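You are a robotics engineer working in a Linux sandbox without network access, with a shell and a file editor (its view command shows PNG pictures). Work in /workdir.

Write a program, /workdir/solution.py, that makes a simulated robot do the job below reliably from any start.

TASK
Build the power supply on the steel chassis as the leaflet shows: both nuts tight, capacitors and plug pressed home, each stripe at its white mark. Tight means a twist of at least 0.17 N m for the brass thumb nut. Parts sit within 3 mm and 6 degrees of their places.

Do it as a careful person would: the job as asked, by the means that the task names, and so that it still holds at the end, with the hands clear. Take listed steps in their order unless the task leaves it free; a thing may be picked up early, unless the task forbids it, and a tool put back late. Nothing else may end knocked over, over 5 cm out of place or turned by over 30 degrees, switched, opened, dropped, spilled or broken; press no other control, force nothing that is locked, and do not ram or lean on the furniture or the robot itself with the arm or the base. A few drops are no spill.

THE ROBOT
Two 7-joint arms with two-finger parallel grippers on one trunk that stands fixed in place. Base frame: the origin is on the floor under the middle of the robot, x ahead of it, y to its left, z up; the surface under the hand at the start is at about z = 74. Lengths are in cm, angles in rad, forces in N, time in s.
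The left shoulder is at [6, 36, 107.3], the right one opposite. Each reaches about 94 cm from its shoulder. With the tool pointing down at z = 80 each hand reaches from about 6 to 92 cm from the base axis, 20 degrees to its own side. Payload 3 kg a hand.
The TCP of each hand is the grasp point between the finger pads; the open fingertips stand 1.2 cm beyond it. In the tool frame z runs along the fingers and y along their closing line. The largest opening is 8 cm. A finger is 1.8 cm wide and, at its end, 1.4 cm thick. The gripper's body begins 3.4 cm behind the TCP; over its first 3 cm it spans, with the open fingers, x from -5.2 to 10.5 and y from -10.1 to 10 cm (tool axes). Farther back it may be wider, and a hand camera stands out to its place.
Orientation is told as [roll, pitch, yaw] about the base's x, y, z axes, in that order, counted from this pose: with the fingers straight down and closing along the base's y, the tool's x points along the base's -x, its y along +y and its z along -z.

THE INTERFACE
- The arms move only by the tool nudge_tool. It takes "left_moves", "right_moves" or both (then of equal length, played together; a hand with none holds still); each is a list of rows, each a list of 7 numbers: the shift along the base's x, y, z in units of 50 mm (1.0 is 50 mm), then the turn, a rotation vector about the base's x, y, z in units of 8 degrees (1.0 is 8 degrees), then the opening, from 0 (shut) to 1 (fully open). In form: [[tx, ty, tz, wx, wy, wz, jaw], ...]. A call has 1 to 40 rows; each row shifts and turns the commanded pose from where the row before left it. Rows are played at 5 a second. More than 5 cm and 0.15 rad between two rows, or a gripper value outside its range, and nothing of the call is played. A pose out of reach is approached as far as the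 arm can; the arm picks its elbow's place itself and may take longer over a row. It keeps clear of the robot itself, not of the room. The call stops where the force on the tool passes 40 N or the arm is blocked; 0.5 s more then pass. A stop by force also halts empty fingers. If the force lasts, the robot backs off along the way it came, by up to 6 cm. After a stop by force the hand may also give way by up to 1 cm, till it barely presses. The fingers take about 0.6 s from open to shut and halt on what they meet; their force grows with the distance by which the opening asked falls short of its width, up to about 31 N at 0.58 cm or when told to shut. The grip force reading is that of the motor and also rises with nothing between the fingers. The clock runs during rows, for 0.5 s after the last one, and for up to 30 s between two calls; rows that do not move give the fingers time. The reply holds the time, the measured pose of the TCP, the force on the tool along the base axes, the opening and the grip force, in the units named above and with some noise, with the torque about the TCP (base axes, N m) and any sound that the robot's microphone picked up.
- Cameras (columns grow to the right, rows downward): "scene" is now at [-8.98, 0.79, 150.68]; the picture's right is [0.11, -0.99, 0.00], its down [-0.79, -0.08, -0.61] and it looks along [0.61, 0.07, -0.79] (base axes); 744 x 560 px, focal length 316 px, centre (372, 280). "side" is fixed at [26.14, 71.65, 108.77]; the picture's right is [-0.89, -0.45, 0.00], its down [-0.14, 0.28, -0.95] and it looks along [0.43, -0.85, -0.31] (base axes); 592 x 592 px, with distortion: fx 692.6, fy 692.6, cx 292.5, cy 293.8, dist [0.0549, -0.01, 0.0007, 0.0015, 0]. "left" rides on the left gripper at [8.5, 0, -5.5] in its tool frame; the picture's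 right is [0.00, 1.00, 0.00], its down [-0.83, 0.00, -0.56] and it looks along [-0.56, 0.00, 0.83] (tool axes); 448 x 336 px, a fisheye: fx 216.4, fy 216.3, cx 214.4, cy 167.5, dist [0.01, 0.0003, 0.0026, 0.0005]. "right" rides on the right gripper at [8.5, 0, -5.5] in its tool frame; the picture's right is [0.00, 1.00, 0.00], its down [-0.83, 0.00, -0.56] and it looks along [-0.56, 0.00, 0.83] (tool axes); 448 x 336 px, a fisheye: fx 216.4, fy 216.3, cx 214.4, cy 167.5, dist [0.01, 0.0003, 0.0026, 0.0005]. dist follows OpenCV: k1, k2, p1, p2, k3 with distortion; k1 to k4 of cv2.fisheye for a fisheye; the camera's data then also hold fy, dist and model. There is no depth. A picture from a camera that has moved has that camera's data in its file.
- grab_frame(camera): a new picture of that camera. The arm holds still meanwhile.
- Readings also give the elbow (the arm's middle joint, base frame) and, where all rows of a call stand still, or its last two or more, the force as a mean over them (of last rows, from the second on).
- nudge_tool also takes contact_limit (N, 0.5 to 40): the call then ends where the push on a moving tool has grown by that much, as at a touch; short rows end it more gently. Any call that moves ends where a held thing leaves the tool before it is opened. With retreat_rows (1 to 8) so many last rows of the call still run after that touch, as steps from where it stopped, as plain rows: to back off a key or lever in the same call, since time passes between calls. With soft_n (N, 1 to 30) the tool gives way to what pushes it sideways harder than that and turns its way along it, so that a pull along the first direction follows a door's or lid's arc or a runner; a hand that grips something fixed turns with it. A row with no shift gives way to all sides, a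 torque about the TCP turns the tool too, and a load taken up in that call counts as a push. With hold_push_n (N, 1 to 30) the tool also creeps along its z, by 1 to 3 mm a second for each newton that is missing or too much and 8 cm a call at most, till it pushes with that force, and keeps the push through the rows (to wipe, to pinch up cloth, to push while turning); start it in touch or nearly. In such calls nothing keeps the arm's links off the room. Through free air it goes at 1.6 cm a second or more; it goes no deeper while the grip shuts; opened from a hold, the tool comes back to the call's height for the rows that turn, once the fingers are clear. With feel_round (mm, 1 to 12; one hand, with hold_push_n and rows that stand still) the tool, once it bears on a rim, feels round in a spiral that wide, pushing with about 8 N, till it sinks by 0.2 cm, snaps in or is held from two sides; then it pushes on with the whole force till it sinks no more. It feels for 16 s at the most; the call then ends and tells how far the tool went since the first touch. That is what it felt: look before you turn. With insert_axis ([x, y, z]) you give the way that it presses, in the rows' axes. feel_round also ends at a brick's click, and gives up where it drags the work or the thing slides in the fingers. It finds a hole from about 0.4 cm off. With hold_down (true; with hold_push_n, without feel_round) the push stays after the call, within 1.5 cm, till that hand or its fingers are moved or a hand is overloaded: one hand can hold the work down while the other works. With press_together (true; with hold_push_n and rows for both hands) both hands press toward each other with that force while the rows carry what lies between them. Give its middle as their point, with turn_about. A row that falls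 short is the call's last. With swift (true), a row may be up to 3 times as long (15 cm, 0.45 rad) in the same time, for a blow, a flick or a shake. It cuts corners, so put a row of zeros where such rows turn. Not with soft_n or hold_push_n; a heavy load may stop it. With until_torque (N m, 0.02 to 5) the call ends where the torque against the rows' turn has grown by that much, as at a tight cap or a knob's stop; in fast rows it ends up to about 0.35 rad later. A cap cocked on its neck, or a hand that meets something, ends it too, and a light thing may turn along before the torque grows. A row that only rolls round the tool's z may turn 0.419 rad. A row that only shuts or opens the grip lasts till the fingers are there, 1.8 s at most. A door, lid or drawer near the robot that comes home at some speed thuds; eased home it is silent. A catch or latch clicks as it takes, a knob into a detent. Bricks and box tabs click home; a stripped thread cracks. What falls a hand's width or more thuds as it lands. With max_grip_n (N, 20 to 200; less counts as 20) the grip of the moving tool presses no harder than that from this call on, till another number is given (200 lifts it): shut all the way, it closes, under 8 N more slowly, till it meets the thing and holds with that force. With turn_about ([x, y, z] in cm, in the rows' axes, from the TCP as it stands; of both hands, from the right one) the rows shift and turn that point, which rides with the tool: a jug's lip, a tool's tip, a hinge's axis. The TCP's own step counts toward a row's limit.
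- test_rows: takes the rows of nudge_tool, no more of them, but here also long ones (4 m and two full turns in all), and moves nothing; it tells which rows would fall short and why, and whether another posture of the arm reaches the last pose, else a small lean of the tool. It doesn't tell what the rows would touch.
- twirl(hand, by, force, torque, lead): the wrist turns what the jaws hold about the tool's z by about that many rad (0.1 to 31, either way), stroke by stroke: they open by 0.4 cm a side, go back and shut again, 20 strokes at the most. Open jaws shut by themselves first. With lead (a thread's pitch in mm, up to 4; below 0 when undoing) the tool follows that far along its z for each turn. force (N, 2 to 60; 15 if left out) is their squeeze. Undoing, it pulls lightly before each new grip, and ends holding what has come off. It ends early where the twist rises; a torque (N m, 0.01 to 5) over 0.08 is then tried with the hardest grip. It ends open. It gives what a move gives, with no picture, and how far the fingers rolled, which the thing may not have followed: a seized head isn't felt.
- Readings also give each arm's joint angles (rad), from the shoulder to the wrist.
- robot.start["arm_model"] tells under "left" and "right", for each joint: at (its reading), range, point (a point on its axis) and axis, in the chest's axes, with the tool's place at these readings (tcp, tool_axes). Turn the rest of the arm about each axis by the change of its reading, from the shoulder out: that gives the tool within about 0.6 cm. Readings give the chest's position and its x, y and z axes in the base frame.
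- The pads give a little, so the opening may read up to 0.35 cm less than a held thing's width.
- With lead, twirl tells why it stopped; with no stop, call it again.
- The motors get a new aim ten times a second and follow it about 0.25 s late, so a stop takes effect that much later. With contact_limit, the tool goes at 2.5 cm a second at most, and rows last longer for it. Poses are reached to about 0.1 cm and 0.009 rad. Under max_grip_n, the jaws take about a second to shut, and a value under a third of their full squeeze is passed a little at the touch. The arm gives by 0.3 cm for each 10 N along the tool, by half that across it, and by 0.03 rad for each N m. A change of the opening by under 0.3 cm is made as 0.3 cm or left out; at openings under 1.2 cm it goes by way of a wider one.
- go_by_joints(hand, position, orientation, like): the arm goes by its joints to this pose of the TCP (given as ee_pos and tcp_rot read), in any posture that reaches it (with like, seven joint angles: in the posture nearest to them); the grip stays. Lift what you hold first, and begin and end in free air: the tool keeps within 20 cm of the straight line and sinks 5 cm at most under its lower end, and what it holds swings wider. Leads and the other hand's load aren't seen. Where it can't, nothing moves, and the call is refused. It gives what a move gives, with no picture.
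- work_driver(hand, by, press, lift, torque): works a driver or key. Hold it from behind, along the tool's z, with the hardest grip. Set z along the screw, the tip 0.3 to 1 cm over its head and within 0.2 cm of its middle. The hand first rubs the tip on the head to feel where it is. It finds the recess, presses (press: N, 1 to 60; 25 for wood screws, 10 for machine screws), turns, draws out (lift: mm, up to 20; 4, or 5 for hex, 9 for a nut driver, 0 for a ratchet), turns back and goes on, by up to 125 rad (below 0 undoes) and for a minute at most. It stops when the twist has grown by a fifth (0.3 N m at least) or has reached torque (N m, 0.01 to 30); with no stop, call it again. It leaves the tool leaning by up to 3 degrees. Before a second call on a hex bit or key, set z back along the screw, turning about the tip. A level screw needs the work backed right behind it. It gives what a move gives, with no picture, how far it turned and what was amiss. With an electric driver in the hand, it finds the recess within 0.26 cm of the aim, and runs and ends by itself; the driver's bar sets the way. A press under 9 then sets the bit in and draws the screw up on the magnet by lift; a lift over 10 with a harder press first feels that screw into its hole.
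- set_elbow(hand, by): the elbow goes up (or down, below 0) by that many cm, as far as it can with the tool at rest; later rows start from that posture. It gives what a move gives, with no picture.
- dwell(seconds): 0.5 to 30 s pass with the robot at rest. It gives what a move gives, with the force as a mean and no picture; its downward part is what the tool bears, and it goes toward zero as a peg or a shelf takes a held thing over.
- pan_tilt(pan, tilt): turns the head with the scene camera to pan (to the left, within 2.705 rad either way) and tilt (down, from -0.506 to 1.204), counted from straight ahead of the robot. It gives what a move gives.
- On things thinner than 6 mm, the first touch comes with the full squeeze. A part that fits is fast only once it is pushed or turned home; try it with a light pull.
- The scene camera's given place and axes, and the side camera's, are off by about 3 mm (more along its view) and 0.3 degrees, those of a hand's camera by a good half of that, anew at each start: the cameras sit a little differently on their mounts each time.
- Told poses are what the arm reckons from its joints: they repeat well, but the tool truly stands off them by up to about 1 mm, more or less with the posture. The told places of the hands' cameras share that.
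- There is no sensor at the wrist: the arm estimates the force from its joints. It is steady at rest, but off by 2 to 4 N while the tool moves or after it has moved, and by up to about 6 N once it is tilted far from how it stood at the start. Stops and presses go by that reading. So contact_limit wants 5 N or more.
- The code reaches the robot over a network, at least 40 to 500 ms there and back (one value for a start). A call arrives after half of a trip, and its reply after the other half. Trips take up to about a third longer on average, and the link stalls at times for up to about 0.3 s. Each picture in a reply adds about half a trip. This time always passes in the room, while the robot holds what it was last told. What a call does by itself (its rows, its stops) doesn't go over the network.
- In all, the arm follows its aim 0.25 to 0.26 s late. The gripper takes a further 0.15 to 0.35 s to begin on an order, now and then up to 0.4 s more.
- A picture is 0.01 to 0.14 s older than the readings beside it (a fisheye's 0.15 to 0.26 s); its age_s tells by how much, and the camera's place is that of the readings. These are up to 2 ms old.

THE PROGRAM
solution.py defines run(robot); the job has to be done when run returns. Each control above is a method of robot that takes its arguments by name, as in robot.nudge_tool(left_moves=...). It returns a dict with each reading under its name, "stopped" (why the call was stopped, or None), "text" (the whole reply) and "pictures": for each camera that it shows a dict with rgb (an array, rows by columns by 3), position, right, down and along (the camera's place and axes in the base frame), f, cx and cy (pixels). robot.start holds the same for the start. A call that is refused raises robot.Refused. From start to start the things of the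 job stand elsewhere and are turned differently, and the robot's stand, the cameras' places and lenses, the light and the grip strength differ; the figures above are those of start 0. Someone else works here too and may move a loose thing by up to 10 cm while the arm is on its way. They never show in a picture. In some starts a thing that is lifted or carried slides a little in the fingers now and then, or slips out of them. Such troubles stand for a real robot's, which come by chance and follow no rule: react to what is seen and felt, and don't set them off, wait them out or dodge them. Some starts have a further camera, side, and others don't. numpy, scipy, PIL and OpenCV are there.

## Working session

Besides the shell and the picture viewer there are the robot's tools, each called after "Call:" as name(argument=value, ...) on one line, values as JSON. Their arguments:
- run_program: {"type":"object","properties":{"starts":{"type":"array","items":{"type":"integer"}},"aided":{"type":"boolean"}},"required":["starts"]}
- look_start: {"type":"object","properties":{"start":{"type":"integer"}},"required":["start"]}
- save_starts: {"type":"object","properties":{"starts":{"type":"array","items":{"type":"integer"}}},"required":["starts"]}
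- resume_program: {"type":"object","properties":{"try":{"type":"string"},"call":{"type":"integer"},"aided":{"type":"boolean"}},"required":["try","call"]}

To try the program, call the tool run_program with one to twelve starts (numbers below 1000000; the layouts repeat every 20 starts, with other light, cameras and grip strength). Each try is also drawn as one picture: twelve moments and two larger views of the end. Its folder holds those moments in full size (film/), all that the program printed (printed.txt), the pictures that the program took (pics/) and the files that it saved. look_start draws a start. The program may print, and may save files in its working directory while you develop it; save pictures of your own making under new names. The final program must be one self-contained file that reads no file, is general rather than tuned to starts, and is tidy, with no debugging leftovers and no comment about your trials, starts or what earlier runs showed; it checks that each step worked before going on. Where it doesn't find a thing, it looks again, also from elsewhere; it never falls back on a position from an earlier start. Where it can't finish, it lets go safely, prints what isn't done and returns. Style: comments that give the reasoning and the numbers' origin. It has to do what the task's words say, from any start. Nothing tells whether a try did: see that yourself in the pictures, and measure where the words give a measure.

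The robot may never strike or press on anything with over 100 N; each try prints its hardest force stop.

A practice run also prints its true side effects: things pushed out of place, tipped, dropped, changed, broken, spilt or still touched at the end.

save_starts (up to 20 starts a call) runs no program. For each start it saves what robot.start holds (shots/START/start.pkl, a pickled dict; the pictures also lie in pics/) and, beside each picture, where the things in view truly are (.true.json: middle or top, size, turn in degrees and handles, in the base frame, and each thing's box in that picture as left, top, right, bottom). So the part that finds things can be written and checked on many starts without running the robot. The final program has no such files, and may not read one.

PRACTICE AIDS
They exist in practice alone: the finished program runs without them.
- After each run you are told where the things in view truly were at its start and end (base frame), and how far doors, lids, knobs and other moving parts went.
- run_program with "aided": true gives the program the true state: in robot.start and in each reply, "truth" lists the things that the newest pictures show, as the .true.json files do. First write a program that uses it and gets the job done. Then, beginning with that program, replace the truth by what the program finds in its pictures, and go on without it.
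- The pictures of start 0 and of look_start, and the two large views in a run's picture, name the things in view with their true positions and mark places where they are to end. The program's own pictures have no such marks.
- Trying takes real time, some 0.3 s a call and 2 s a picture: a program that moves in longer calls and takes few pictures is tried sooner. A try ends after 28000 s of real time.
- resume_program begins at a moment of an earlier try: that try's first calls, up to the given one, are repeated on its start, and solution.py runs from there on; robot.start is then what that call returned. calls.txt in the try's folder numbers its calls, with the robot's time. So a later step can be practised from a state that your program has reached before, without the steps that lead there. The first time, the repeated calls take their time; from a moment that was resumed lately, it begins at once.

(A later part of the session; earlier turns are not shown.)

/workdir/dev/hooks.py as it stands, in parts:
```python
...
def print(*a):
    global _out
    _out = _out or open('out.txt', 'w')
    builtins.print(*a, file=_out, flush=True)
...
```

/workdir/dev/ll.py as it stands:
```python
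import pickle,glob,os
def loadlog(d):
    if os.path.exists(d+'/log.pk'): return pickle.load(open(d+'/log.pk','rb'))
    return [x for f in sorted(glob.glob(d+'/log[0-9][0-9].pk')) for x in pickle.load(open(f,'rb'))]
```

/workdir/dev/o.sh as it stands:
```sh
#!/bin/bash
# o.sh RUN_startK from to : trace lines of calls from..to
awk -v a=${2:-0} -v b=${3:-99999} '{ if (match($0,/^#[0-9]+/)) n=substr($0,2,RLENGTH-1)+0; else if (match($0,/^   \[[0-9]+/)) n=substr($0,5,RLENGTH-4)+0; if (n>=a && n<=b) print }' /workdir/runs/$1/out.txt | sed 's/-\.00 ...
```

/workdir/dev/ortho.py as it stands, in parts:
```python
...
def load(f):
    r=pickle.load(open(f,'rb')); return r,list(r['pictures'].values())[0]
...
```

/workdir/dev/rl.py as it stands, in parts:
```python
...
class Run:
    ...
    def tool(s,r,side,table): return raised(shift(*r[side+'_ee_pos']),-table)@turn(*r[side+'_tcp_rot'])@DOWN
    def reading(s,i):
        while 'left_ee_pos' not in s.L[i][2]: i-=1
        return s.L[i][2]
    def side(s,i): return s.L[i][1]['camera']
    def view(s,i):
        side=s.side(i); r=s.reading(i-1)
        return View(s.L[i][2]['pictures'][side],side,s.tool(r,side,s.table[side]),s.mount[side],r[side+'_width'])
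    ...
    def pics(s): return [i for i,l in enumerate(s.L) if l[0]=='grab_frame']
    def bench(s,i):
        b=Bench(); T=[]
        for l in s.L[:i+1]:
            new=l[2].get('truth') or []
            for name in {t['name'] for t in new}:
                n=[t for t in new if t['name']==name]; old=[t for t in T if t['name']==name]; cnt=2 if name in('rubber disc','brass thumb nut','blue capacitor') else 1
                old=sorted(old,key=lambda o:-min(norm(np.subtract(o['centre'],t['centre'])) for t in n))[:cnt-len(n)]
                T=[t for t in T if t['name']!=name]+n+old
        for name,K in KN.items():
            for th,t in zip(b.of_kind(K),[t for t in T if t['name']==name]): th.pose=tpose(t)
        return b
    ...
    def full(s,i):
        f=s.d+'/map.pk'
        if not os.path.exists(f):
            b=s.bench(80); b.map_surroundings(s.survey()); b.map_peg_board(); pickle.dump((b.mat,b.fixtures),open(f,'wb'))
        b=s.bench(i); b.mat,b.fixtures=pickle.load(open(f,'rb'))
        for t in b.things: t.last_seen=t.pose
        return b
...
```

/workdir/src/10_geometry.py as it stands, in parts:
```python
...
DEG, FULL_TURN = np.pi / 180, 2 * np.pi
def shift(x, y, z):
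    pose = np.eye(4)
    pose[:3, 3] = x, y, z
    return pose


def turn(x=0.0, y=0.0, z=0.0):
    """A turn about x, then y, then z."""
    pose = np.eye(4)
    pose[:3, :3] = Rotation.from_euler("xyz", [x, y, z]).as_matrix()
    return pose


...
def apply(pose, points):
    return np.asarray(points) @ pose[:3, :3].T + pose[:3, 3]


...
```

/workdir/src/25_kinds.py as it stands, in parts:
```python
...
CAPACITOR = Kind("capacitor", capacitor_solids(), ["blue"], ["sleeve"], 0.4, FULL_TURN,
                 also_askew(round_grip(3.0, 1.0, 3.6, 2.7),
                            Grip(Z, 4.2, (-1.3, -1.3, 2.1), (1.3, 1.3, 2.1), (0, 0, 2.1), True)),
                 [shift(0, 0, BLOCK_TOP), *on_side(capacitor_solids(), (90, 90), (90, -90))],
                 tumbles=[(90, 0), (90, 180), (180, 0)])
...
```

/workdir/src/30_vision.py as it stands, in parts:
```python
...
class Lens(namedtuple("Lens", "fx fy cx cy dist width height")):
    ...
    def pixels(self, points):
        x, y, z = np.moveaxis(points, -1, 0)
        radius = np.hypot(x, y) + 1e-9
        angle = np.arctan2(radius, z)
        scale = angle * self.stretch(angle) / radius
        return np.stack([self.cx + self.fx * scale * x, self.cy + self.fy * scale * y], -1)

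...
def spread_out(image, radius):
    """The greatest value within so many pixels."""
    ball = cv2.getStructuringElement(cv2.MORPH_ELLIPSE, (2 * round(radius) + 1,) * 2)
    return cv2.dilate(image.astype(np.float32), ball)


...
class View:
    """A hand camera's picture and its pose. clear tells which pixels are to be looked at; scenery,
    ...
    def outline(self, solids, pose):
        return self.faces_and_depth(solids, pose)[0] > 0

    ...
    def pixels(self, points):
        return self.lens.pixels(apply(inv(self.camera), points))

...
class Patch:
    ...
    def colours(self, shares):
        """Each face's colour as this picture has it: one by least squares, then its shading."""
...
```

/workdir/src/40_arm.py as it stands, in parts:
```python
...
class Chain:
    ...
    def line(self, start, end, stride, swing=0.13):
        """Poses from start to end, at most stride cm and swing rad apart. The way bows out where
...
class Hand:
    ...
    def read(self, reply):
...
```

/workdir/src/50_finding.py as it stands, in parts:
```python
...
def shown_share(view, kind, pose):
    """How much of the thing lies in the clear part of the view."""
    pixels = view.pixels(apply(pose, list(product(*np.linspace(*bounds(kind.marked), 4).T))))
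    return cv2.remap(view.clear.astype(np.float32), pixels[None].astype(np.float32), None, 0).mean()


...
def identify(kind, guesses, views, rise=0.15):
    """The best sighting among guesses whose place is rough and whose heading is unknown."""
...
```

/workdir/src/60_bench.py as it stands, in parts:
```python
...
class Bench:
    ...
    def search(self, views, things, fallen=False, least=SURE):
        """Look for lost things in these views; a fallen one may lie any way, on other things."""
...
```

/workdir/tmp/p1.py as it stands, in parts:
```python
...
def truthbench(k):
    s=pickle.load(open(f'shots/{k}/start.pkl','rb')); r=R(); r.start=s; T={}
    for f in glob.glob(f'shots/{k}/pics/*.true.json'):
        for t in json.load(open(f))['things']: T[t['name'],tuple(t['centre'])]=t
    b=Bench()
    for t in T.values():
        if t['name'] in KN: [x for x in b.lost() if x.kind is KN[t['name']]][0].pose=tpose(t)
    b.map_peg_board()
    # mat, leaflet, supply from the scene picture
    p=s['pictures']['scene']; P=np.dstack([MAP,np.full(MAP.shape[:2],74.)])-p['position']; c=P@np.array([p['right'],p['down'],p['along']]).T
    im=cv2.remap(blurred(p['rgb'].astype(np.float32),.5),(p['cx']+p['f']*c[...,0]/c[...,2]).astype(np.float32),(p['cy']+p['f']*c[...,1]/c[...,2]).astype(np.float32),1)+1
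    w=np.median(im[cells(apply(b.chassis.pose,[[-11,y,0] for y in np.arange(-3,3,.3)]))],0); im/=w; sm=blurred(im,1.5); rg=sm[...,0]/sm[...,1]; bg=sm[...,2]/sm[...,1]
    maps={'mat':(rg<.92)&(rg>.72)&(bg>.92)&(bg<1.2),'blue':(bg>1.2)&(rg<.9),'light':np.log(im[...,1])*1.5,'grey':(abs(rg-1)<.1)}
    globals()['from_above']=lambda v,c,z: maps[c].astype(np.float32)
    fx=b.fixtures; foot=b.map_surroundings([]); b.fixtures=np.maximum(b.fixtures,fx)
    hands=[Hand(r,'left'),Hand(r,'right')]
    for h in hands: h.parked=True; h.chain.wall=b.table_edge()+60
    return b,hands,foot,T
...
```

View /workdir/tmp/m.png

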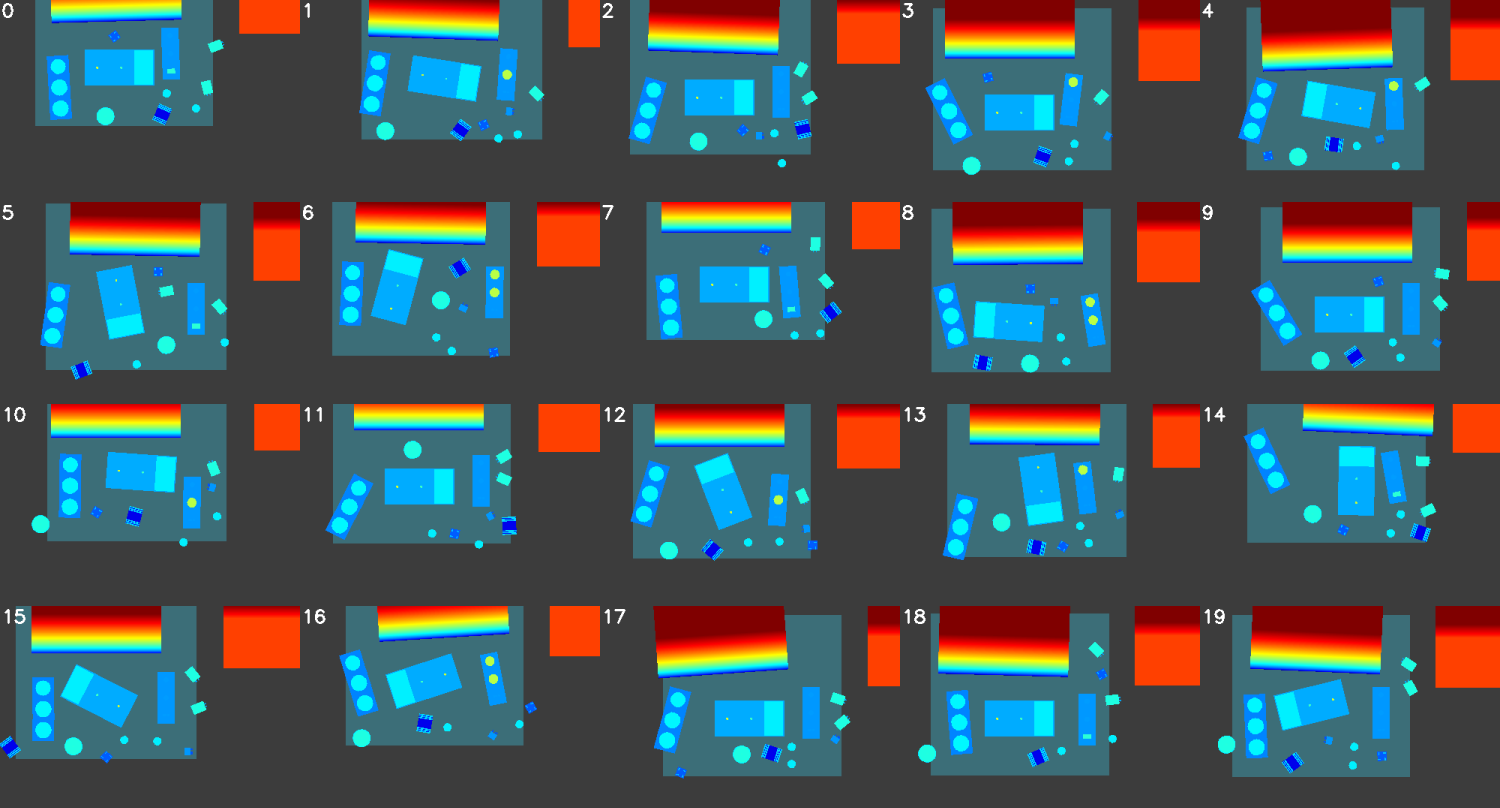

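```bash
cd /workdir && W=150 dev/o.sh 031_start1219 549 612; echo; W=150 dev/o.sh 031_start1217 605 626; echo; W=150 dev/o.sh 031_start1214 618 640; echo;  W=260 dev/o.sh 031_start1213 100 118; echo; W=200 dev/o.sh 031_start1213 502 535; echo; W=200 dev/o.sh 031_start1213 638 693
```

```text
#549 part plug [43.56 -15.41 1.83] err[-.04 .09 -.07] y90 0.78 0.76 1.59 [.02 -.02 -.12 0 0 0]
#549 move ===== capacitor right lay grip 1 gap 0.80 bite 0.84 cost 4.16 [57.44 -25.40 2.88 -1.06 0 0] [35.26 -1.48 2.88 3.12 0 0]
#553 part capaci [57.74 -25.25 1.48] err[-.06 -.05 -.02] y29 t90 0.94 0.94 1.05 [.06 -.01 0 -.16 -.09 0]
#558 part capaci [57.72 -25.21 1.51] err[-.08 -.01 .01] y29 t90 0.90 0.90 1.09 [-.02 .03 .02 .19 .10 0]
#562 shut r p[57.46 -25.34 2.92] F[ 1.6 -1.1  1.4] w4.11 [-.01 .02 .03 .01 0 0]
#564 grip capaci [57.72 -25.21 1.51] err[-.08 -.01 .01] y119 t90
#572 hold capaci [35.29 -1.82 2.16] err[.09 -.02 .06] y-41 t90 0.91 0.91
   [579 t=1154.8] touch
   [580 t=1156.2] touch
#580 down r p[35.32 -1.50 2.95] F[ 0.3 -0.6  1.2] w4.11 [.03 .02 -.05]
#587 part capaci [35.58 -1.24 1.47] err[.08 .56 -.03] y-1 t90 0.93 0.92 0.93 [.34 4.17 -.02 3.11 -.05 -.42]
#587 move ===== capacitor right stand grip 0 gap 0.80 bite 0.59 cost 5.12 [35.55 -2.13 1.97 1.55 -.61 0] [49.22 -14.95 4.10 1.79 .96 0]
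#590 base wooden [49.23 -15.54 .68] err[-.07 -.04 -.02] y-90 0.89 [-.10 -.10 -.02 0 0 0]
#593 part capaci [35.53 -1.83 1.47] err[.03 -.03 -.03] y-1 t90 0.92 0.92 0.96 [-.13 -4.21 .01 -3.06 .07 .69]
Setback: the capacitor has moved.
#601 block [.90 479.96] [.88 682.01] [.54 258.93] [.60 338.06]
#601 move ===== capacitor right stand grip 0 gap 0.80 bite 0.59 cost 5.42 [35.54 -.94 1.97 1.55 .96 0] [49.48 -15.92 4.11 2.13 -.61 0]
#604 base wooden [49.26 -15.53 .69] err[-.04 -.03 -.01] y-90 0.89 [.05 -.02 -.01 0 0 0]
#607 part capaci [35.48 -1.80 1.47] err[-.02 0 -.03] y-1 t90 0.93 0.93 0.88 [-.04 .02 0 0 .10 .01]
#611 part capaci [35.51 -1.79 1.45] err[.01 .01 -.05] y-1 t90 0.94 0.93 0.85 [.01 .02 -.01 0 -.02 -.01]

#605 part capaci [49.28 -25.50 3.20] err[-.02 0 0] y74 0.89 0.78 1.32 [-.01 0 -.01 0 0 .01]
#605 move ===== capacitor right lay grip 0 gap 0.80 bite 0.90 cost 3.19 [53.76 -35.02 1.58 1.25 .35 0] [31.55 -18.44 1.58 .21 .35 0]
#612 part capaci [53.82 -34.76 1.49] err[.02 -.06 -.01] y-109 t90 0.94 0.94 1.30 [-1.40 -4.00 0 -2.75 .94 1.17]
Setback: the capacitor has moved.
#620 block [.88 95.49] [.93 324.48] [.17 16.28] [.43 64.27]
#620 move ===== capacitor right lay grip 0 gap 0.80 bite 0.81 cost 3.82 [54.10 -33.91 1.49 1.23 -.17 0] [31.54 -18.07 1.49 2.80 -.17 0]
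#623 part capaci [53.80 -34.78 1.49] err[0 -.08 -.01] y-109 t90 0.93 0.93 1.27 [-.01 -.02 0 0 -.01 0]

#618 part capaci [60.58 -19.69 3.20] err[-.02 .01 0] y-114 0.87 0.66 1.31 [-.01 .03 -.01 0 0 -.05]
#618 move ===== capacitor right lay grip 0 gap 0.80 bite 0.74 cost 3.90 [65.82 -28.66 1.87 1.59 .35 0] [45.73 10.93 1.87 2.63 .35 0]
#621 part capaci [65.91 -29.08 1.49] err[.11 .52 -.01] y-92 t90 0.92 0.92 0.94 [.08 4.10 0 3.08 -.02 .59]
Setback: the capacitor has moved.
#633 block [.85 91.77] [.87 311.76] [.21 9.00] [.17 25.41]
#633 move ===== capacitor right lay grip 7 gap 0.80 bite 0.87 cost 4.83 [65.88 -29.37 2.86 -.29 -.17 0] [46.73 10.35 2.86 1.02 -.17 0]
#639 part capaci [65.89 -29.01 1.49] err[.09 .59 -.01] y-92 t90 0.92 0.92 0.76 [0 .07 0 0 -.14 -.01]

#100 grip rubber [43.95 24.69 2.33] err[.05 -.01 -.07]
#105 hold rubber [63.70 -1.22 7.17] err[0 -.02 -.03] 0.83 0.83
   [107 t=204.1] touch
   [108 t=206.1] touch
   [109 t=211.2] the force on the tool passed its limit at 40 N (the readings are from after the stop) | the left went: [-0.14, 0.0, -4.2]
#109 felt l p[63.69 -1.19 2.80] F[-2.3  0.   4. ] w5.08 [0 -.06 -.34]
   [110 t=212.7] touch
#110 down l p[63.69 -1.21 2.80] F[-1.2  0.  -0.1] w5.08 [-.02 -.07 -.34]

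#502 part plug [38.40 -26.50 .70] err[0 0 0] y-128 t90 0.86 0.84 1.75 [-.01 .02 .03 0 0 0]
#502 move ===== plug left stand grip 0 gap 0.80 bite 0.48 cost 9.80 [37.54 -25.82 1.97 -3.81 .96 0] [49.85 -17.65 2.97 .12 -.61 0]
#512 base wooden [56.91 -16.79 .67] err[.01 .01 -.03] y-83 0.90 [.01 .04 -.03 0 0 0]
#517 part plug [38.46 -26.38 .68] err[-9.34 -3.38 -.02] y-118 t90 0.00 0.00 0.00 [.01 .06 0 0 0 -.14]
Setback: the plug is not where it was.
#529 search plug [47.70 -23.05 .69] err[-.10 -.05 -.01] y-118 t90 tilt 90 [1.56]
#535 block [.93 554.24] [.94 405.88] [.50 274.81] [.94 406.27]
#535 move ===== plug right lay grip 2 gap 0.80 bite 0.49 cost 4.28 [47.39 -22.89 2.04 1.09 .17 0] [37.02 -18.25 2.04 1.09 .17 0]

#638 part capaci [38.79 -26.25 1.49] err[.59 -.15 -.01] y82 t90 0.87 0.88 1.04 [4.18 -.32 0 .45 3.10 -.24]
#638 move ===== capacitor right stand grip 0 gap 0.80 bite 0.59 cost 6.77 [37.91 -26.11 1.97 3.00 .96 0] [56.84 -17.31 4.10 1.46 -.61 0]
#641 base wooden [56.85 -16.82 .72] err[-.05 -.02 .02] y-83 0.95 [-.05 -.01 .02 0 0 0]
#644 part capaci [38.86 -26.26 1.48] err[.66 -.16 -.02] y82 t90 0.89 0.89 1.18 [.07 -.03 0 .04 -.01 -.01]
#653 part capaci [38.86 -26.28 1.47] err[.66 -.18 -.03] y82 t90 0.89 0.90 1.25 [0 -.01 0 -.01 0 0]
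#657 shut r p[37.98 -26.11 2.01] F[ 0.9  0.3 -0.6] w2.91 [0 .03 .05 0 0 0]
#659 grip capaci [38.87 -26.25 1.47] err[.67 -.15 -.03] y82 t90
   [661 t=1412.8]  | right hand out of reach, approached as far as the arm can: row 5 (row 5: the arm would meet the robot's body; short by 0.5 cm and 0.052 rad)
   [663 t=1415.9]  | right hand out of reach, approached as far as the arm can: row 5 (row 5: the arm would meet the robot's body; short by 0.9 cm and 0.105 rad)
   [665 t=1418.3]  | right hand out of reach, approached as far as the arm can: row 3 (row 3: the arm would meet the robot's body; short by 0.9 cm and 0.105 rad)
Setback: the arm fell short.
   [675 t=1437.7] touch
   [676 t=1439.6] touch
   [679 t=1445.7]  | right hand out of reach, approached as far as the arm can: row 6 (row 6: the arm would meet the robot's body; short by 1.5 cm and 0.122 rad)
#683 UNWIND r p[31.01 -60.00 25.01] F[-0.1  0.7 -0.9] w3.81 [-1.16 -.56 .42 2.80 .28 .88 -.98]
#693 search capacitor [38.23 -26.21 1.46] err[.03 -.11 -.04] y82 t90 tilt 90 [1.16]
```

```bash
cd /workdir && cat src/50_finding.py | sed -n '60,215p'
```

```text
    def size(view):
        return shown_share(view, kind, pose) / norm(view.camera[:3, 3] - apply(pose, kind.middle))
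    return [view for view in sorted(views, key=size)[-count:] if shown_share(view, kind, pose) > 0.4]


def overlap(kind, pose, views):
    """How well the kind's colour fills its outline, and only that (0 to 1); and a better place."""
    low, high = bounds(kind.marked)
    frame = apply(pose, list(product(*np.linspace(low - 0.5, high + 0.5, 3).T)))
    level = apply(pose, kind.middle)[2]
    both, either, pull = 0, 1, np.zeros(3)
    for view in views:
        pixels, last = view.pixels(frame), (view.lens.width - 1, view.lens.height - 1)
        window = np.rint(np.linspace(*np.clip([pixels.min(0), pixels.max(0)], 0, last), 40))
        u, v = np.meshgrid(*window.astype(int).T)
        face = cast(kind.solids, pose, view.camera, view.lens.rays(u, v))[0].reshape(u.shape)
        drawn = np.isin(face, kind.marked_faces) & view.clear[v, u]
        beside = (spread_out(drawn, 4) > 0) & ~view.alike[v, u]
        seen = view.colours[kind.colour][v, u] & view.clear[v, u] & (beside | (face > 0))
        both, either = both + (drawn & seen).sum(), either + (drawn | seen).sum()
        if seen.any() and drawn.any():
            ends = [view.on_level(u[mask], v[mask], level).mean(0) for mask in (drawn, seen)]
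            pull += (ends[1] - ends[0]) * (drawn | seen).sum()
    return both / either, shift(*pull / either) @ pose


def rim_shown(pose, views):
    """The share of the steel disc's rim along which the views show an edge. That has to tell it,
    for the chassis and the table have its colour."""
    radius, _, top = STEEL_DISC.solids[0].high
    rim = radius * np.exp(1j * np.arange(48) * FULL_TURN / 48)
    rim, shown = apply(pose, np.c_[rim.real, rim.imag, np.full(48, top)]), []
    for view in views:
        pixels = view.pixels(rim).astype(np.float32)
        edges, clear = (cv2.remap(image.astype(np.float32), pixels[None], None, cv2.INTER_LINEAR)[0]
                        for image in (view.edges, view.clear))
        across = np.angle(np.gradient(pixels @ [1, 1j])) + np.pi / 2
        shown += list((edges @ [1, 1j] * np.exp(-2j * across)).real[clear > 0.5] > 0.3)
    return sum(shown) / (len(shown) + 1)


def rim_map(views, z):
    """A map of how well the edges at the height z form the steel disc's rim round each place."""
    across, down = slopes(from_above(views, "light", z))
    edges = (across + 1j * down) ** 2
    edges *= (spread_out(from_above(views, "grey", z), 2) > 0.5) / (blurred(abs(edges), 1.5) + 1e-4)
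    offsets = CELL * (np.arange(-12, 13) + 1j * np.arange(-12, 13)[:, None])
    ring = np.exp(-np.square((abs(offsets) - STEEL_DISC.solids[0].high[0]) / CELL))
    ring = ring / ring.sum() * np.exp(2j * np.angle(offsets))
    return cv2.filter2D(edges.real, -1, ring.real) + cv2.filter2D(edges.imag, -1, ring.imag)


Sighting = namedtuple("Sighting", "score kind pose overlap share")


def scored(kind, guess, views, spread, frame, **options):
    """Fit the kind near the guess, and score it by colour and edges: 1 is as usual."""
    found = fit(kind.solids, guess, views, spread, frame, **options)
    filled = rim_shown(found.pose, views) if kind is STEEL_DISC else overlap(kind, found.pose, views)[0]
    return Sighting(filled * found.share / kind.usual_match, kind, found.pose, filled, found.share)


def best_of(sightings):
    return max(filter(None, sightings), key=lambda seen: seen.score, default=None)


def distinct(sightings):
    """The sightings less those that repeat an earlier one."""
    def same(a, b):
        return apart(a.pose, b.pose) < 0.7 and a.pose[2, :3] @ b.pose[2, :3] > 0.9
    return [seen for n, seen in enumerate(sightings) if not any(same(seen, other) for other in sightings[:n])]


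def can_roll(kind, pose):
    return kind is CAPACITOR and 1 < tilt(pose) < 2


def sighting(kind, guess, views, rise, tip=0.0, **options):
    """The kind near the guess, whose height is known to within rise, and its tilt to within tip."""
    swing = 0.3 if kind.period or 0.1 < tilt(guess) < 3 else 0
    frame = placed(turn(z=heading(guess, 2)), apply(guess, kind.middle))
    roll = max(0.3 * can_roll(kind, guess), tip)
    return scored(kind, guess, views, [0.5, 0.5, rise, roll, tip, swing], frame, **options)


def leaning(seen, views):
    """A fallen thing may lean on another; that is believed only if it fits clearly better."""
    kind, middle = seen.kind, shift(*apply(seen.pose, seen.kind.middle))
    best = best_of(sighting(kind, middle @ turn(*tip) @ inv(middle) @ seen.pose, views, 1, 0.4, shrinks=(2,), rounds=10)
                   for tip in ((0, 0), (0.5, 0), (-0.5, 0), (0, 0.5), (0, -0.5)))
    best = sighting(kind, best.pose, views, 1, 0.4, shrinks=(1,))
    tipped = np.arccos(np.clip(best.pose[2, :3] @ seen.pose[2, :3], -1, 1))
    if tipped < 0.1:
        best = sighting(kind, placed(seen.pose, best.pose[:3, 3]), views, 1)
    return best if best.score > 1.1 * seen.score else seen


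def fit_outline(kind, guess, view):
    """The chassis or the block to about 1 mm. In case it has moved far, its colour gives a second guess."""
    moved = guess
    for _ in range(3):
        moved = overlap(kind, moved, [view])[1]
    fits = (fit(kind.solids, pose, [view], [0.5, 0.5, 0, 0, 0, 0.1], shrinks=(4, 2)) for pose in (guess, moved))
    return max(fits, key=lambda found: found.gain).pose


def fit_print(kind, guesses, view, spread=(0.04, 0.04, 0.05, 0, 0, 0.02)):
    """The same by its flat marks, which are sharper than any of its edges. As far as the parts
    hide them, it keeps to the first guess."""
    def near(pose):
        return fit(marks, pose, [view.within(view.outline([face], pose))], spread, rounds=10)

    face, *marks = board_print() if kind is CHASSIS else block_print()
    found = near(guesses[0])
    if found.share < 0.6:       # the marks draw the fit in from only about 0.25 cm
        steps = -0.35, 0, 0.35
        found = max((near(shift(x, y, 0) @ guess) for x, y, guess in product(steps, steps, guesses)),
                    key=lambda found: found.gain)
    return found


def identify(kind, guesses, views, rise=0.15):
    """The best sighting among guesses whose place is rough and whose heading is unknown."""
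    views = best_views(views, kind, guesses[0])
    size = norm(np.subtract(*bounds(kind.solids)))
    ranked = []
    for guess in guesses:
        period = FULL_TURN if 0.1 < tilt(guess) < 3 else kind.period
        middle = shift(*apply(guess, kind.middle))
        # The outline of a long thing has already told its heading, but for a half turn.
        for yaw in np.arange(0, max(period - 0.01, 0.01), np.pi if size > 12 else np.pi / 8):
            pose = overlap(kind, middle @ turn(z=yaw) @ inv(middle) @ guess, views)[1]
            ranked.append(overlap(kind, pose, views))
    ranked.sort(key=lambda entry: -entry[0])
    distance = min((norm(view.camera[:3, 3] - guesses[0][:3, 3]) for view in views), default=30)
    shrink = int(np.clip(7 * size / distance, 1, 4))    # which leaves it about 30 pixels long
    rough = partial(sighting, kind, views=views, rise=rise, shrinks=(shrink,), rounds=5)
    best = best_of(rough(pose) for filled, pose in ranked[:16] if filled > max(0.3, 0.85 * ranked[0][0]))
    if best and best.overlap > 0.5 and can_roll(kind, best.pose):
        middle = shift(*kind.middle)
        best = best_of(rough(best.pose @ middle @ turn(x=end, z=roll) @ inv(middle))
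                       for end in (0, np.pi) for roll in np.arange(12) * np.pi / 6)
    return best and sighting(kind, best.pose, views, rise, shrinks=(shrink, (shrink + 1) // 2))


def likely_places(kind, rests, views, allowed, count):
    """Where the kind's colour has its outline, seen from above: lists of guesses, one a rest."""
    reach = int(norm(np.subtract(*bounds(kind.marked))) / 2 / CELL) + 6
    layers = []
    for rest in rests:
        x, y, z = apply(rest, kind.middle)
        shown = from_above(views, kind.colour, z)
        period = np.pi if kind.period or tilt(rest) > 0.1 else 0.01
        poses = [turn(z=yaw) @ shift(-x, -y, 0) @ rest for yaw in np.arange(0, period, 2 / (reach - 6))]
        scores = []
        for pose in poses:
```

```bash
cd /workdir && cat dev/crop.py; sed -n '/def capacitor_solids/,/^def plug/p' src/20_shapes.py; sed -n '/^class View/,/^def track/p' src/30_vision.py
```

```text
exec(open('/workdir/dev/rl.py').read())
def crop(R,i,p,r=56,s=2):
    v=R.view(i); u,w=v.pixels(np.array(p,float)); im=cv2.getRectSubPix(v.rgb[...,::-1].astype(np.uint8),(2*r,2*r),(float(u),float(w)))[::-1,::-1]
    im=cv2.resize(im,(224,224),interpolation=cv2.INTER_CUBIC); cv2.putText(im,str(i),(3,14),0,.45,(0,255,255),1); return im
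def near(R,p,a,b,n):
    ids=[i for i in R.pics() if a<=i<=b]
    def d(i):
        v=R.view(i); u,w=v.pixels(np.array(p,float)).astype(int)
        return norm(v.camera[:3,3]-p) if 0<=u<448 and 0<=w<336 and v.clear[w,u] else 999
    return sorted(sorted(ids,key=d)[:n])
if __name__=='__main__' and len(sys.argv)>1:
    ims=[]
    for a in sys.argv[1:]:
        run,p,rg,n,r=a.split('/'); R=Run('/workdir/runs/'+run); p=np.array(eval(p)); 
        ims+=[crop(R,i,p,int(r)) for i in near(R,p,*map(int,rg.split(':')),int(n))]
    while len(ims)%6: ims.append(ims[0]*0)
    cv2.imwrite('/workdir/tmp/m.png',np.vstack([np.hstack(ims[i:i+6]) for i in range(0,len(ims),6)]))
def capacitor_solids():
    """The stripe faces -y, as the white marks lie; it is drawn as a thinner rod that peeps out."""
    return [rod("sleeve", 1.49, (0.08, 4.12)), rod("sleeve", 1.41, (0, 4.2)), spot("lid", 1.17, 4.2),
            rod("stripe", 1.35, (0.19, 4.01), y=-0.17, faceted=False),
            box("tab", 0.465, (-0.79, -1.49), around(4.2, 0.02), False),
            *(rod("pin", 0.07, (-0.6, 0), y=y, faceted=False) for y in (-0.5, 0.5))]


def plug_solids():
class View:
    """A hand camera's picture and its pose. clear tells which pixels are to be looked at; scenery,
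    by numbers below 0, which faces of known things they show; alike, where those have the colour
    of the thing looked for; covered, where they hide it."""

    def __init__(self, picture, side, tool, mount, opening):
        self.rgb = picture["rgb"].astype(np.float32)
        height, width = self.rgb.shape[:2]
        self.lens = Lens(picture["f"], picture["fy"], picture["cx"], picture["cy"],
                         tuple(picture["dist"]), width, height)
        self.side, self.tool, self.camera = side, tool, tool @ mount
        # The lens's circle ends about 60 degrees off its axis.
        self.clear = self.lens.all_rays()[2].reshape(height, width) > np.cos(57 * DEG)
        self.scenery = np.zeros((height, width), np.int16)
        self.alike, self.covered = np.zeros((2, height, width), bool)
        self.hand = palm_solids() + finger_solids(opening)
        self.hide(self.hand, tool)
        self.colours = self.sort_colours(self.outline(finger_solids(opening), tool))
        self.edges = self.find_edges()

    def find_edges(self):
        """Each pixel's edge, as a vector at twice its angle: the same in any light, on any background."""
        across, down = slopes(blurred(self.rgb, 1.0))
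        doubled = np.dstack([dot(across, across) - dot(down, down), 2 * dot(across, down)])
        size = norm(doubled, axis=-1)
        return doubled / (blurred(size, 2) + 4 * np.median(size[self.clear]))[..., None]

    def sort_colours(self, fingers):
        """A mask for each colour's name, and the log of the brightness over the picture's median."""
        smooth = np.log(blurred(self.rgb, 0.8) + 3)
        smooth -= np.median(smooth[fingers], 0)
        red, light, blue = np.moveaxis(smooth - np.median(smooth[self.clear][:, 1]), -1, 0)
        misses = [np.hypot(red - light - np.log(r), blue - light - np.log(b))
                  for r, b in (*TINTS.values(), *GLARED.values())]
        nearest, nearest_of_all = np.argmin(misses[:len(TINTS)], 0), np.argmin(misses, 0)
        masks = {name: nearest == i for i, name in enumerate(TINTS)}
        for i, name in enumerate(GLARED, len(TINTS)):
            masks[name] |= nearest_of_all == i
        # Rubber has about 0.45 of the median brightness; under 0.3 a faint tint is only grain.
        masks["dark"] = masks["grey"] & (light < np.log(0.66)) | masks["mat"] & (light < np.log(0.3))
        masks["grey"] &= ~masks["dark"]
        return {"light": light, **masks}

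    def faces_and_depth(self, solids, pose):
        return [image.reshape(self.clear.shape) for image in cast(solids, pose, self.camera, self.lens.all_rays())]

    def outline(self, solids, pose):
        return self.faces_and_depth(solids, pose)[0] > 0

    def hide(self, solids, pose):
        self.clear = self.clear & (spread_out(self.outline(solids, pose), 2) == 0)

    def within(self, mask):
        """A copy of this view that shows only these pixels."""
        part = copy(self)
        part.clear = self.clear & mask
        return part

    def pixels(self, points):
        return self.lens.pixels(apply(inv(self.camera), points))

    def on_level(self, u, v, z):
        """Where the rays of these pixels cross the height z."""
        rays = (self.camera[:3, :3] @ self.lens.rays(u, v)).T
        reach = (z - self.camera[2, 3]) / np.minimum(rays[:, 2], -1e-3)
        return self.camera[:3, 3] + reach[:, None] * rays


def slopes(image):
    return [cv2.Sobel(image, cv2.CV_32F, dx, 1 - dx, ksize=1, scale=0.5) for dx in (1, 0)]


def dot(a, b):
    return np.einsum("...c,...c->...", a, b)


class Patch:
    """The part of a view around one thing, shrunk by a whole factor, to compare drawings with."""

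    # Four rays a pixel, each in a row and a column of its own: edges move in quarter pixels.
    SAMPLES = np.array([[-1, -3], [3, -1], [1, 3], [-3, 1]]) / 8

    def __init__(self, view, solids, pose, shrink):
        self.view, self.shrink = view, shrink
        frame = list(product(*np.linspace(*bounds(solids), 4).T))
        frame = view.pixels(apply(pose, frame))
        size = view.lens.width, view.lens.height
        left, top = np.clip(frame.min(0) - 9 * shrink, 0, size).astype(int)
        right, bottom = np.clip(frame.max(0) + 9 * shrink, 0, size).astype(int)
        self.size = rows, columns = (bottom - top) // shrink, (right - left) // shrink
        self.usable = min(self.size) > 12
        if not self.usable:
            return
        cut = np.s_[top:top + rows * shrink, left:left + columns * shrink]
        rgb, clear = (cv2.resize(image[cut].astype(np.float32), (columns, rows),
                                 interpolation=cv2.INTER_AREA) for image in (view.rgb, view.clear))
        self.rgb = blurred(rgb, 0.7)
        self.clear = (blurred(clear, 0.7) > 0.95).astype(np.float32)
        self.blur = np.hypot(0.7, 0.7 / shrink)     # ours, and about the lens's own
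        u, v = np.meshgrid(left + (np.arange(columns) + 0.5) * shrink - 0.5,
                           top + (np.arange(rows) + 0.5) * shrink - 0.5)
        self.rays = np.hstack([view.lens.rays(u + du * shrink, v + dv * shrink)
                               for du, dv in self.SAMPLES])
        self.scenery = view.scenery[v.astype(int), u.astype(int)]

    def shares(self, solids, pose):
        """How much of each pixel each face takes, and the distance of the nearest surface."""
        face, depth = cast(solids, pose, self.view.camera, self.rays)
        face = face.reshape(4, *self.size)
        face = np.where(face > 0, face, self.scenery)
        shares = {k: blurred((face == k).sum(0, dtype=np.uint8) * np.float32(0.25), self.blur)
                  for k in np.unique(face)}
        depth = depth.reshape(4, *self.size).min(0)
        return shares, np.where(depth < 1e3, depth, cv2.erode(depth, np.ones((7, 7), np.uint8)))

    def colours(self, shares):
        """Each face's colour as this picture has it: one by least squares, then its shading."""
        table = np.array([share.ravel() for share in shares.values()])
        seen = table * self.clear.ravel()
        rgb = self.rgb.reshape(-1, 3)
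        mean = rgb.mean(0)
        steady = 0.2 * np.eye(len(table), dtype=np.float32)
        plain = mean + np.linalg.solve(seen @ table.T + steady, seen @ (rgb - mean))
        rest = (rgb - table.T @ plain).reshape(self.rgb.shape)
        colours = {}
        for (k, share), colour in zip(shares.items(), plain):
            pure = np.square(np.square(share)) * self.clear
            if pure.sum() > 12:
                weight = cv2.blur(pure, (11, 11))[..., None] + 0.02
                colour = colour + cv2.blur(rest * pure[..., None], (11, 11)) / weight
            colours[k] = colour
        return colours

    def drawing(self, shares):
        """The faces in their colours, and those slopes of that which would move with the thing."""
        thing, scenery = np.zeros((2, *self.rgb.shape), np.float32)
        uncovered = np.full(self.size, 1e-4, np.float32)
        for k, colour in self.colours(shares).items():
            if k > 0:
                thing += shares[k][..., None] * colour
            else:
                scenery += shares[k][..., None] * colour
                uncovered += shares[k]
        behind = scenery / uncovered[..., None]
        return thing + scenery, [own + rim[..., None] * behind for own, rim in zip(slopes(thing), slopes(uncovered))]

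    def equations(self, solids, pose, pivot):
        """Normal equations for the shift, and the turn about pivot, that fit the drawing better."""
        shares, depth = self.shares(solids, pose)
        drawing, (across, down) = self.drawing(shares)
        miss = self.rgb - drawing
        edge = dot(across, across) + dot(down, down)
        # Faint and strong edges count alike, down to the grain of about 3 grey levels a pixel;
        # an edge that misses by over half a pixel counts less. The factor 4 makes ten pixels
        # of outline one reading that is good to 0.3 pixels.
        weight = self.clear / 4 / (blurred(edge, 1.5) + 9 + 4 * blurred(dot(miss, miss), 1.5))
        use = (depth < 1e3) & (edge > 2) & (weight > 0)
        rays = self.rays.reshape(3, 4, *self.size)[:, 0, use].T
        points = rays * depth[use][:, None].astype(float)
        lens, axes = self.view.lens, self.view.camera[:3, :3]
        here = lens.pixels(points)
        flow = np.stack([lens.pixels(points + 0.01 * axis) - here for axis in axes], -1)
        flow /= 0.01 * self.shrink
        lever = apply(self.view.camera, points) - pivot
        flow = np.concatenate([flow, np.cross(lever[:, None], flow)], -1)
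        change = -(across[use][..., None] * flow[:, :1] + down[use][..., None] * flow[:, 1:])
        # What another colour of a face would explain as well says nothing about the pose.
        table = np.array([share[use] for share in shares.values()])
        normal = (table * weight[use]) @ table.T
        normal += np.diag([(share * share * weight)[~use].sum() + 1e-4 for share in shares.values()])
        taken = np.linalg.solve(normal, (table * weight[use]) @ change.reshape(-1, 18))
        weighted = (change - (table.T @ taken).reshape(-1, 3, 6)) * weight[use][:, None, None]
        weighted = weighted.reshape(-1, 6)
        return weighted.T @ change.reshape(-1, 6), weighted.T @ miss[use].ravel()

    def agreement(self, solids, pose):
        """How many edge pixels the drawing explains, and how many there are on and by the thing."""
        shares, depth = self.shares(solids, pose)
        real = slopes(self.rgb)
        edge = sum(dot(s, s) for s in real)
        miss = sum(dot(a - b, a - b) for a, b in zip(real, slopes(self.drawing(shares)[0])))
        grain = 5 * np.quantile(edge, 0.2)      # a fifth of any patch is plain
        edge, miss = np.maximum(edge - grain, 0), np.maximum(miss - grain, 0)
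        weight = self.clear * (depth < 1e3) / (blurred(np.maximum(edge, miss), 1.5) + 40)
        return np.array([((edge - miss) * weight).sum(), (edge * weight).sum()]) * self.shrink


Fit = namedtuple("Fit", "pose gain share information")


def fit(solids, guess, views, spread, frame=None, shrinks=(2, 1), rounds=6):
    """Move a drawing of the solids from the guess until it lies on the pictures.

    spread says how far the guess may be off along and about the axes of frame (by default the
    base's axes at the thing's origin). Gives the pose, how many of the edges it explains, their
    share of all, and the inverse covariance of the six steps.
    """
    frame = shift(*guess[:3, 3]) if frame is None else frame
    prior = np.diag(1 / np.maximum(spread, 1e-5) ** 2)
    steps, pose, information, patches = np.zeros(6), guess, np.zeros((6, 6)), []
    for shrink in shrinks:
        patches = [p for p in (Patch(view, solids, pose, shrink) for view in views) if p.usable]
        for _ in range(rounds if patches else 0):
            axes = np.zeros((6, 6))
            axes[:3, :3] = frame[:3, :3]
            axes[3:, 3:] = frame[:3, :3] @ np.c_[turn(0, *steps[4:])[:3, :2], [0, 0, 1]]
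            parts = [p.equations(solids, pose, apply(frame, steps[:3])) for p in patches]
            information = axes.T @ sum(part[0] for part in parts) @ axes
            pull = axes.T @ sum(part[1] for part in parts) - prior @ steps
            # The fitted shading takes up part of a miss, so the plain step falls short.
            step = 1.2 * np.linalg.solve(information + prior, pull)
            steps += step
            pose = frame @ shift(*steps[:3]) @ turn(*steps[3:]) @ inv(frame) @ guess
            if step @ information @ step < 0.1:
                break
    gain, edges = sum((p.agreement(solids, pose) for p in patches), np.array([0.0, 10.0]))
    return Fit(pose, gain, gain / edges, information)


def track_slide(solids, held, before, after):
```

```bash
cd /workdir && python3 dev/crop.py 031_start1213/38.5,-26.2,1.5/628:660/4/80 031_start1219/35.5,-1.5,1.5/580:612/4/80 031_start1214/65.8,-29.3,1.5/618:650/4/80; grep -h -E "^#[0-9]+ (part|search) capaci.* t90" runs/0{21,23,28,31}*/out.txt | python3 -c "
import sys,re
n=f=0
for l in sys.stdin:
    m=re.search(r'err\[(\S+) (\S+) ',l)
    if m: e=(float(m[1])**2+float(m[2])**2)**.5; n+=1; f+=0.42<e<0.9
print(n,f)"
```

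```text
460 16
```

View /workdir/tmp/m.png

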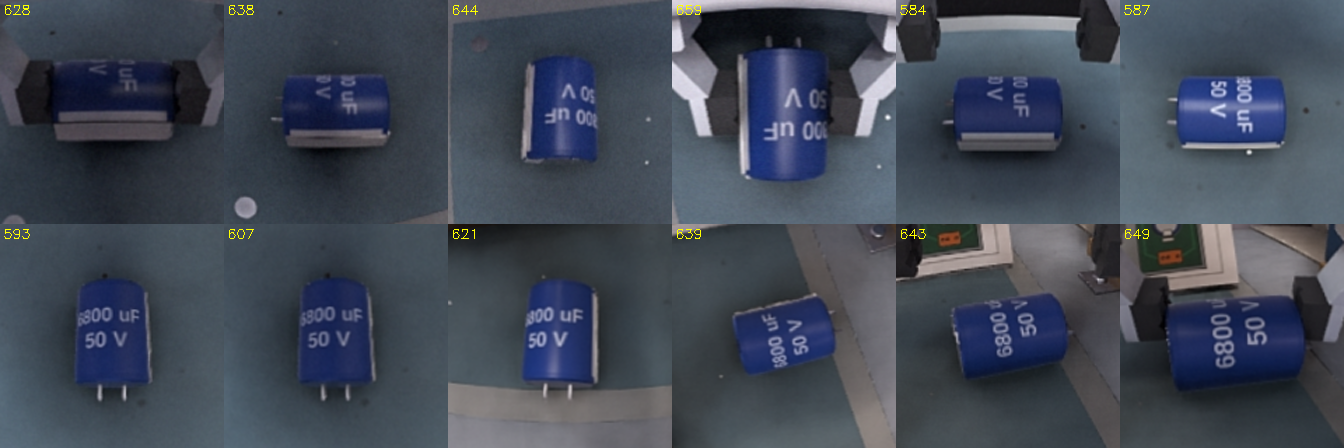

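```bash
cd /workdir && cat > tmp/c1.py <<'E'
# collect fitted lying capacitors with their true direction
exec(open('/workdir/dev/rl.py').read())
import time
out=[]; rng=np.random.default_rng(0)
for d in sys.argv[2:]:
    R=Run(d); cand=[]
    for i in R.pics():
        for t in R.L[i][2].get('truth') or []:
            if t['name']=='blue capacitor' and abs(t['centre'][2]-75.5)<0.15:
                p=R.L[i][2]['pictures'][R.side(i)]; dist=norm(np.subtract(t['centre'],p['position']))
                if dist<34: cand.append((i,np.array(t['centre'])-[0,0,74],dist))
    near=[c for c in cand if c[2]<16]; far=[c for c in cand if c[2]>=16]
    for i,c,dist in near+[far[j] for j in rng.permutation(len(far))[:10]]:
        v=R.view(i); g=shift(*c[:2],0)@CAPACITOR.rests[1]
        if shown_share(v,CAPACITOR,g)<0.5 or R.reading(i-1)[R.side(i)+'_width']<4.2 and dist<12: continue
        s=identify(CAPACITOR,[g],[v])
        if not s or s.score<0.55: continue
        e=apply(inv(s.pose),c)-CAPACITOR.middle
        out.append((d,i,s.pose,e,dist,s.score))
    print(d,len(out),flush=True)
pickle.dump(out,open(f'tmp/caps{sys.argv[1]}.pk','wb'))
E
(python3 tmp/c1.py a runs/021_* runs/031_* runs/028_start[67]* > tmp/ca.txt 2>&1 & python3 tmp/c1.py b runs/023_* runs/028_start[234]* > tmp/cb.txt 2>&1; wait); tail -n 2 tmp/ca.txt tmp/cb.txt; sed -n 1,60p src/50_finding.py
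```

```text
==> tmp/ca.txt <==
runs/028_start62 199
runs/028_start79 215

==> tmp/cb.txt <==
runs/028_start40 220
runs/028_start41 240


# ---------------------------------------------------------------------------- finding things
# Maps of the bench have a row for each x and a column for each y within the arms' reach.

CELL = 0.25
MAP_CORNER = np.array([15.0, -60.0])
MAP = MAP_CORNER + CELL * np.moveaxis(np.indices((340, 480)), 0, -1)


def cells(points):
    index = np.rint((points[..., :2] - MAP_CORNER) / CELL).astype(int)
    return tuple(np.clip(index[..., i], 0, MAP.shape[i] - 1) for i in (0, 1))


def stamp(heights, solids, pose, corner=MAP_CORNER):
    """Raise a map to each solid's top wherever that solid covers it."""
    for solid in solids:
        points = apply(pose, corners(solid))
        outline = cv2.convexHull(np.rint((points[:, :2] - corner)[:, ::-1] / CELL * 16).astype(np.int32))
        covered = cv2.fillConvexPoly(np.zeros(heights.shape, np.uint8), outline, 1, shift=4) > 0
        heights[covered] = np.maximum(heights[covered], points[:, 2].max())
    return heights


def biggest_patch(mask):
    """The rectangle round the largest connected part of a mask; the robot stands square to the table."""
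    patch = np.zeros(mask.shape, bool)
    parts = cv2.connectedComponentsWithStats(mask.astype(np.uint8))[2][1:]
    if len(parts):
        left, top, width, height, _ = parts[parts[:, cv2.CC_STAT_AREA].argmax()]
        patch[top:top + height, left:left + width] = True
    return patch


def from_above(views, colour, z):
    """A map of how much of the colour the views show at the height z; near views count most."""
    total, weights = np.zeros((2, *MAP.shape[:2]), np.float32)
    coarse = cv2.resize(MAP, None, fx=0.25, fy=0.25, interpolation=cv2.INTER_AREA)
    coarse = np.dstack([coarse, np.full(coarse.shape[:2], z)])
    for view in views:
        nearness = (30 / np.maximum(norm(coarse - view.camera[:3, 3], axis=-1), 30)) ** 4
        table = np.dstack([view.pixels(coarse), nearness]).astype(np.float32)
        u, v, nearness = cv2.split(cv2.resize(table, None, fx=4, fy=4))
        shown, clear = (cv2.remap(image.astype(np.float32), u, v, cv2.INTER_LINEAR)
                        for image in (view.colours[colour], view.clear))
        total += shown * clear * nearness
        weights += clear * nearness
    return total / (weights + 0.01)


def shown_share(view, kind, pose):
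    """How much of the thing lies in the clear part of the view."""
    pixels = view.pixels(apply(pose, list(product(*np.linspace(*bounds(kind.marked), 4).T))))
    return cv2.remap(view.clear.astype(np.float32), pixels[None].astype(np.float32), None, 0).mean()


def best_views(views, kind, pose, count=3):
    """The views that show most pixels of the thing."""
    def size(view):
```

```bash
cd /workdir && cat > tmp/c2.py <<'E'
# store the views compactly
exec(open('/workdir/dev/rl.py').read())
D=pickle.load(open('tmp/capsa.pk','rb'))+pickle.load(open('tmp/capsb.pk','rb')); out=[]; R=None
for d,i,pose,e,dist,score in D:
    if R is None or R.d!=d: R=Run(d)
    side=R.side(i); r=R.reading(i-1)
    out.append((d,i,pose,e,dist,score,(R.L[i][2]['pictures'][side],side,R.tool(r,side,R.table[side]),R.mount[side],r[side+'_width'])))
pickle.dump(out,open('tmp/caps.pk','wb'))
e=np.array([o[3][2] for o in out]); print(np.histogram(e,np.arange(-.7,.71,.1)))
E
python3 tmp/c2.py
cat > tmp/c3.py <<'E'
exec(open('/workdir/dev/rl.py').read())
D=pickle.load(open('tmp/caps.pk','rb'))
def sample(view,image,points):
    px=view.pixels(points).astype(np.float32)
    return cv2.remap(image.astype(np.float32),px,None,cv2.INTER_LINEAR)
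def feats(pose,view):
    beside=view.clear&(spread_out(view.outline(CAPACITOR.marked,pose),1)==0)
    eye=apply(inv(pose),view.camera[:3,3]); pose=pose@turn(z=np.arctan2(eye[1],eye[0])); o=[]
    for z,out in (4.2,1),(0,-1):
        facing=out*(eye[2]-z)/norm(eye-[0,0,z])
        a=np.arange(16)*FULL_TURN/16; ring=apply(pose,np.c_[.8*np.cos(a),.8*np.sin(a),a*0+z])[None]
        cl=sample(view,view.clear,ring); blue=(sample(view,view.colours['blue'],ring)*cl).sum()/max(cl.sum(),1)
        g=apply(pose,np.array([[[0,s,z+out*t] for s in np.linspace(-.7,.7,29)] for t in (.2,.3,.4,.5)]))
        px=view.pixels(g); across=np.angle((px[-1]-px[0])@[1,1j])+np.pi/2
        ed=(sample(view,view.edges,g)@[1,1j]*np.exp(-2j*across)).real; vis=sample(view,beside,g)>.9
        pin=np.sort((ed*vis).sum(0)/np.maximum(vis.sum(0),2))[-4:].mean()
        o.append((facing,cl.mean(),blue,vis.mean(),pin))
    return o
F=[]
for d,i,pose,e,dist,score,args in D:
    if not .15<abs(e[2])<.48: continue
    f=feats(pose,View(*args))
    if e[2]>0: f=f[::-1]
    F.append((d,i,dist,e[2]>0,np.array(f)))
pickle.dump(F,open('tmp/capf.pk','wb'))
im=np.full((600,1300,3),255,np.uint8)
for d,i,dist,fl,f in F:
    for k,col in (0,(0,0,255)),(1,(255,0,0)):
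        if f[k,1]>.6 and f[k,0]>0: cv2.circle(im,(int(20+f[k,0]*380),int(560-f[k,2]*500)),2+(dist>20),col,1)
        if f[k,3]>.5: cv2.circle(im,(int(620+f[k,0]*400),int(480-f[k,4]*250)),2+(dist>20),col,1)
        if f[k,3]>.1: cv2.circle(im,(int(880+f[k,3]*400),int(480-f[k,4]*250)),2+(dist>20),col,1)
for y in (0,.5,1): cv2.line(im,(430,int(480-y*250)),(1300,int(480-y*250)),(0,160,0))
cv2.imwrite('tmp/m.png',im); print(len(F),sum(f[3] for f in F))
E
python3 tmp/c3.py
```

```text
(array([  2,   5,  47, 181, 127,  29,  12,   6,   3,   9,  21,   6,   0,   1]), array([-0.7, -0.6, -0.5, -0.4, -0.3, -0.2, -0.1, -0. ,  0.1,  0.2,  0.3,  0.4,  0.5,  0.6,  0.7]))
405 34
```

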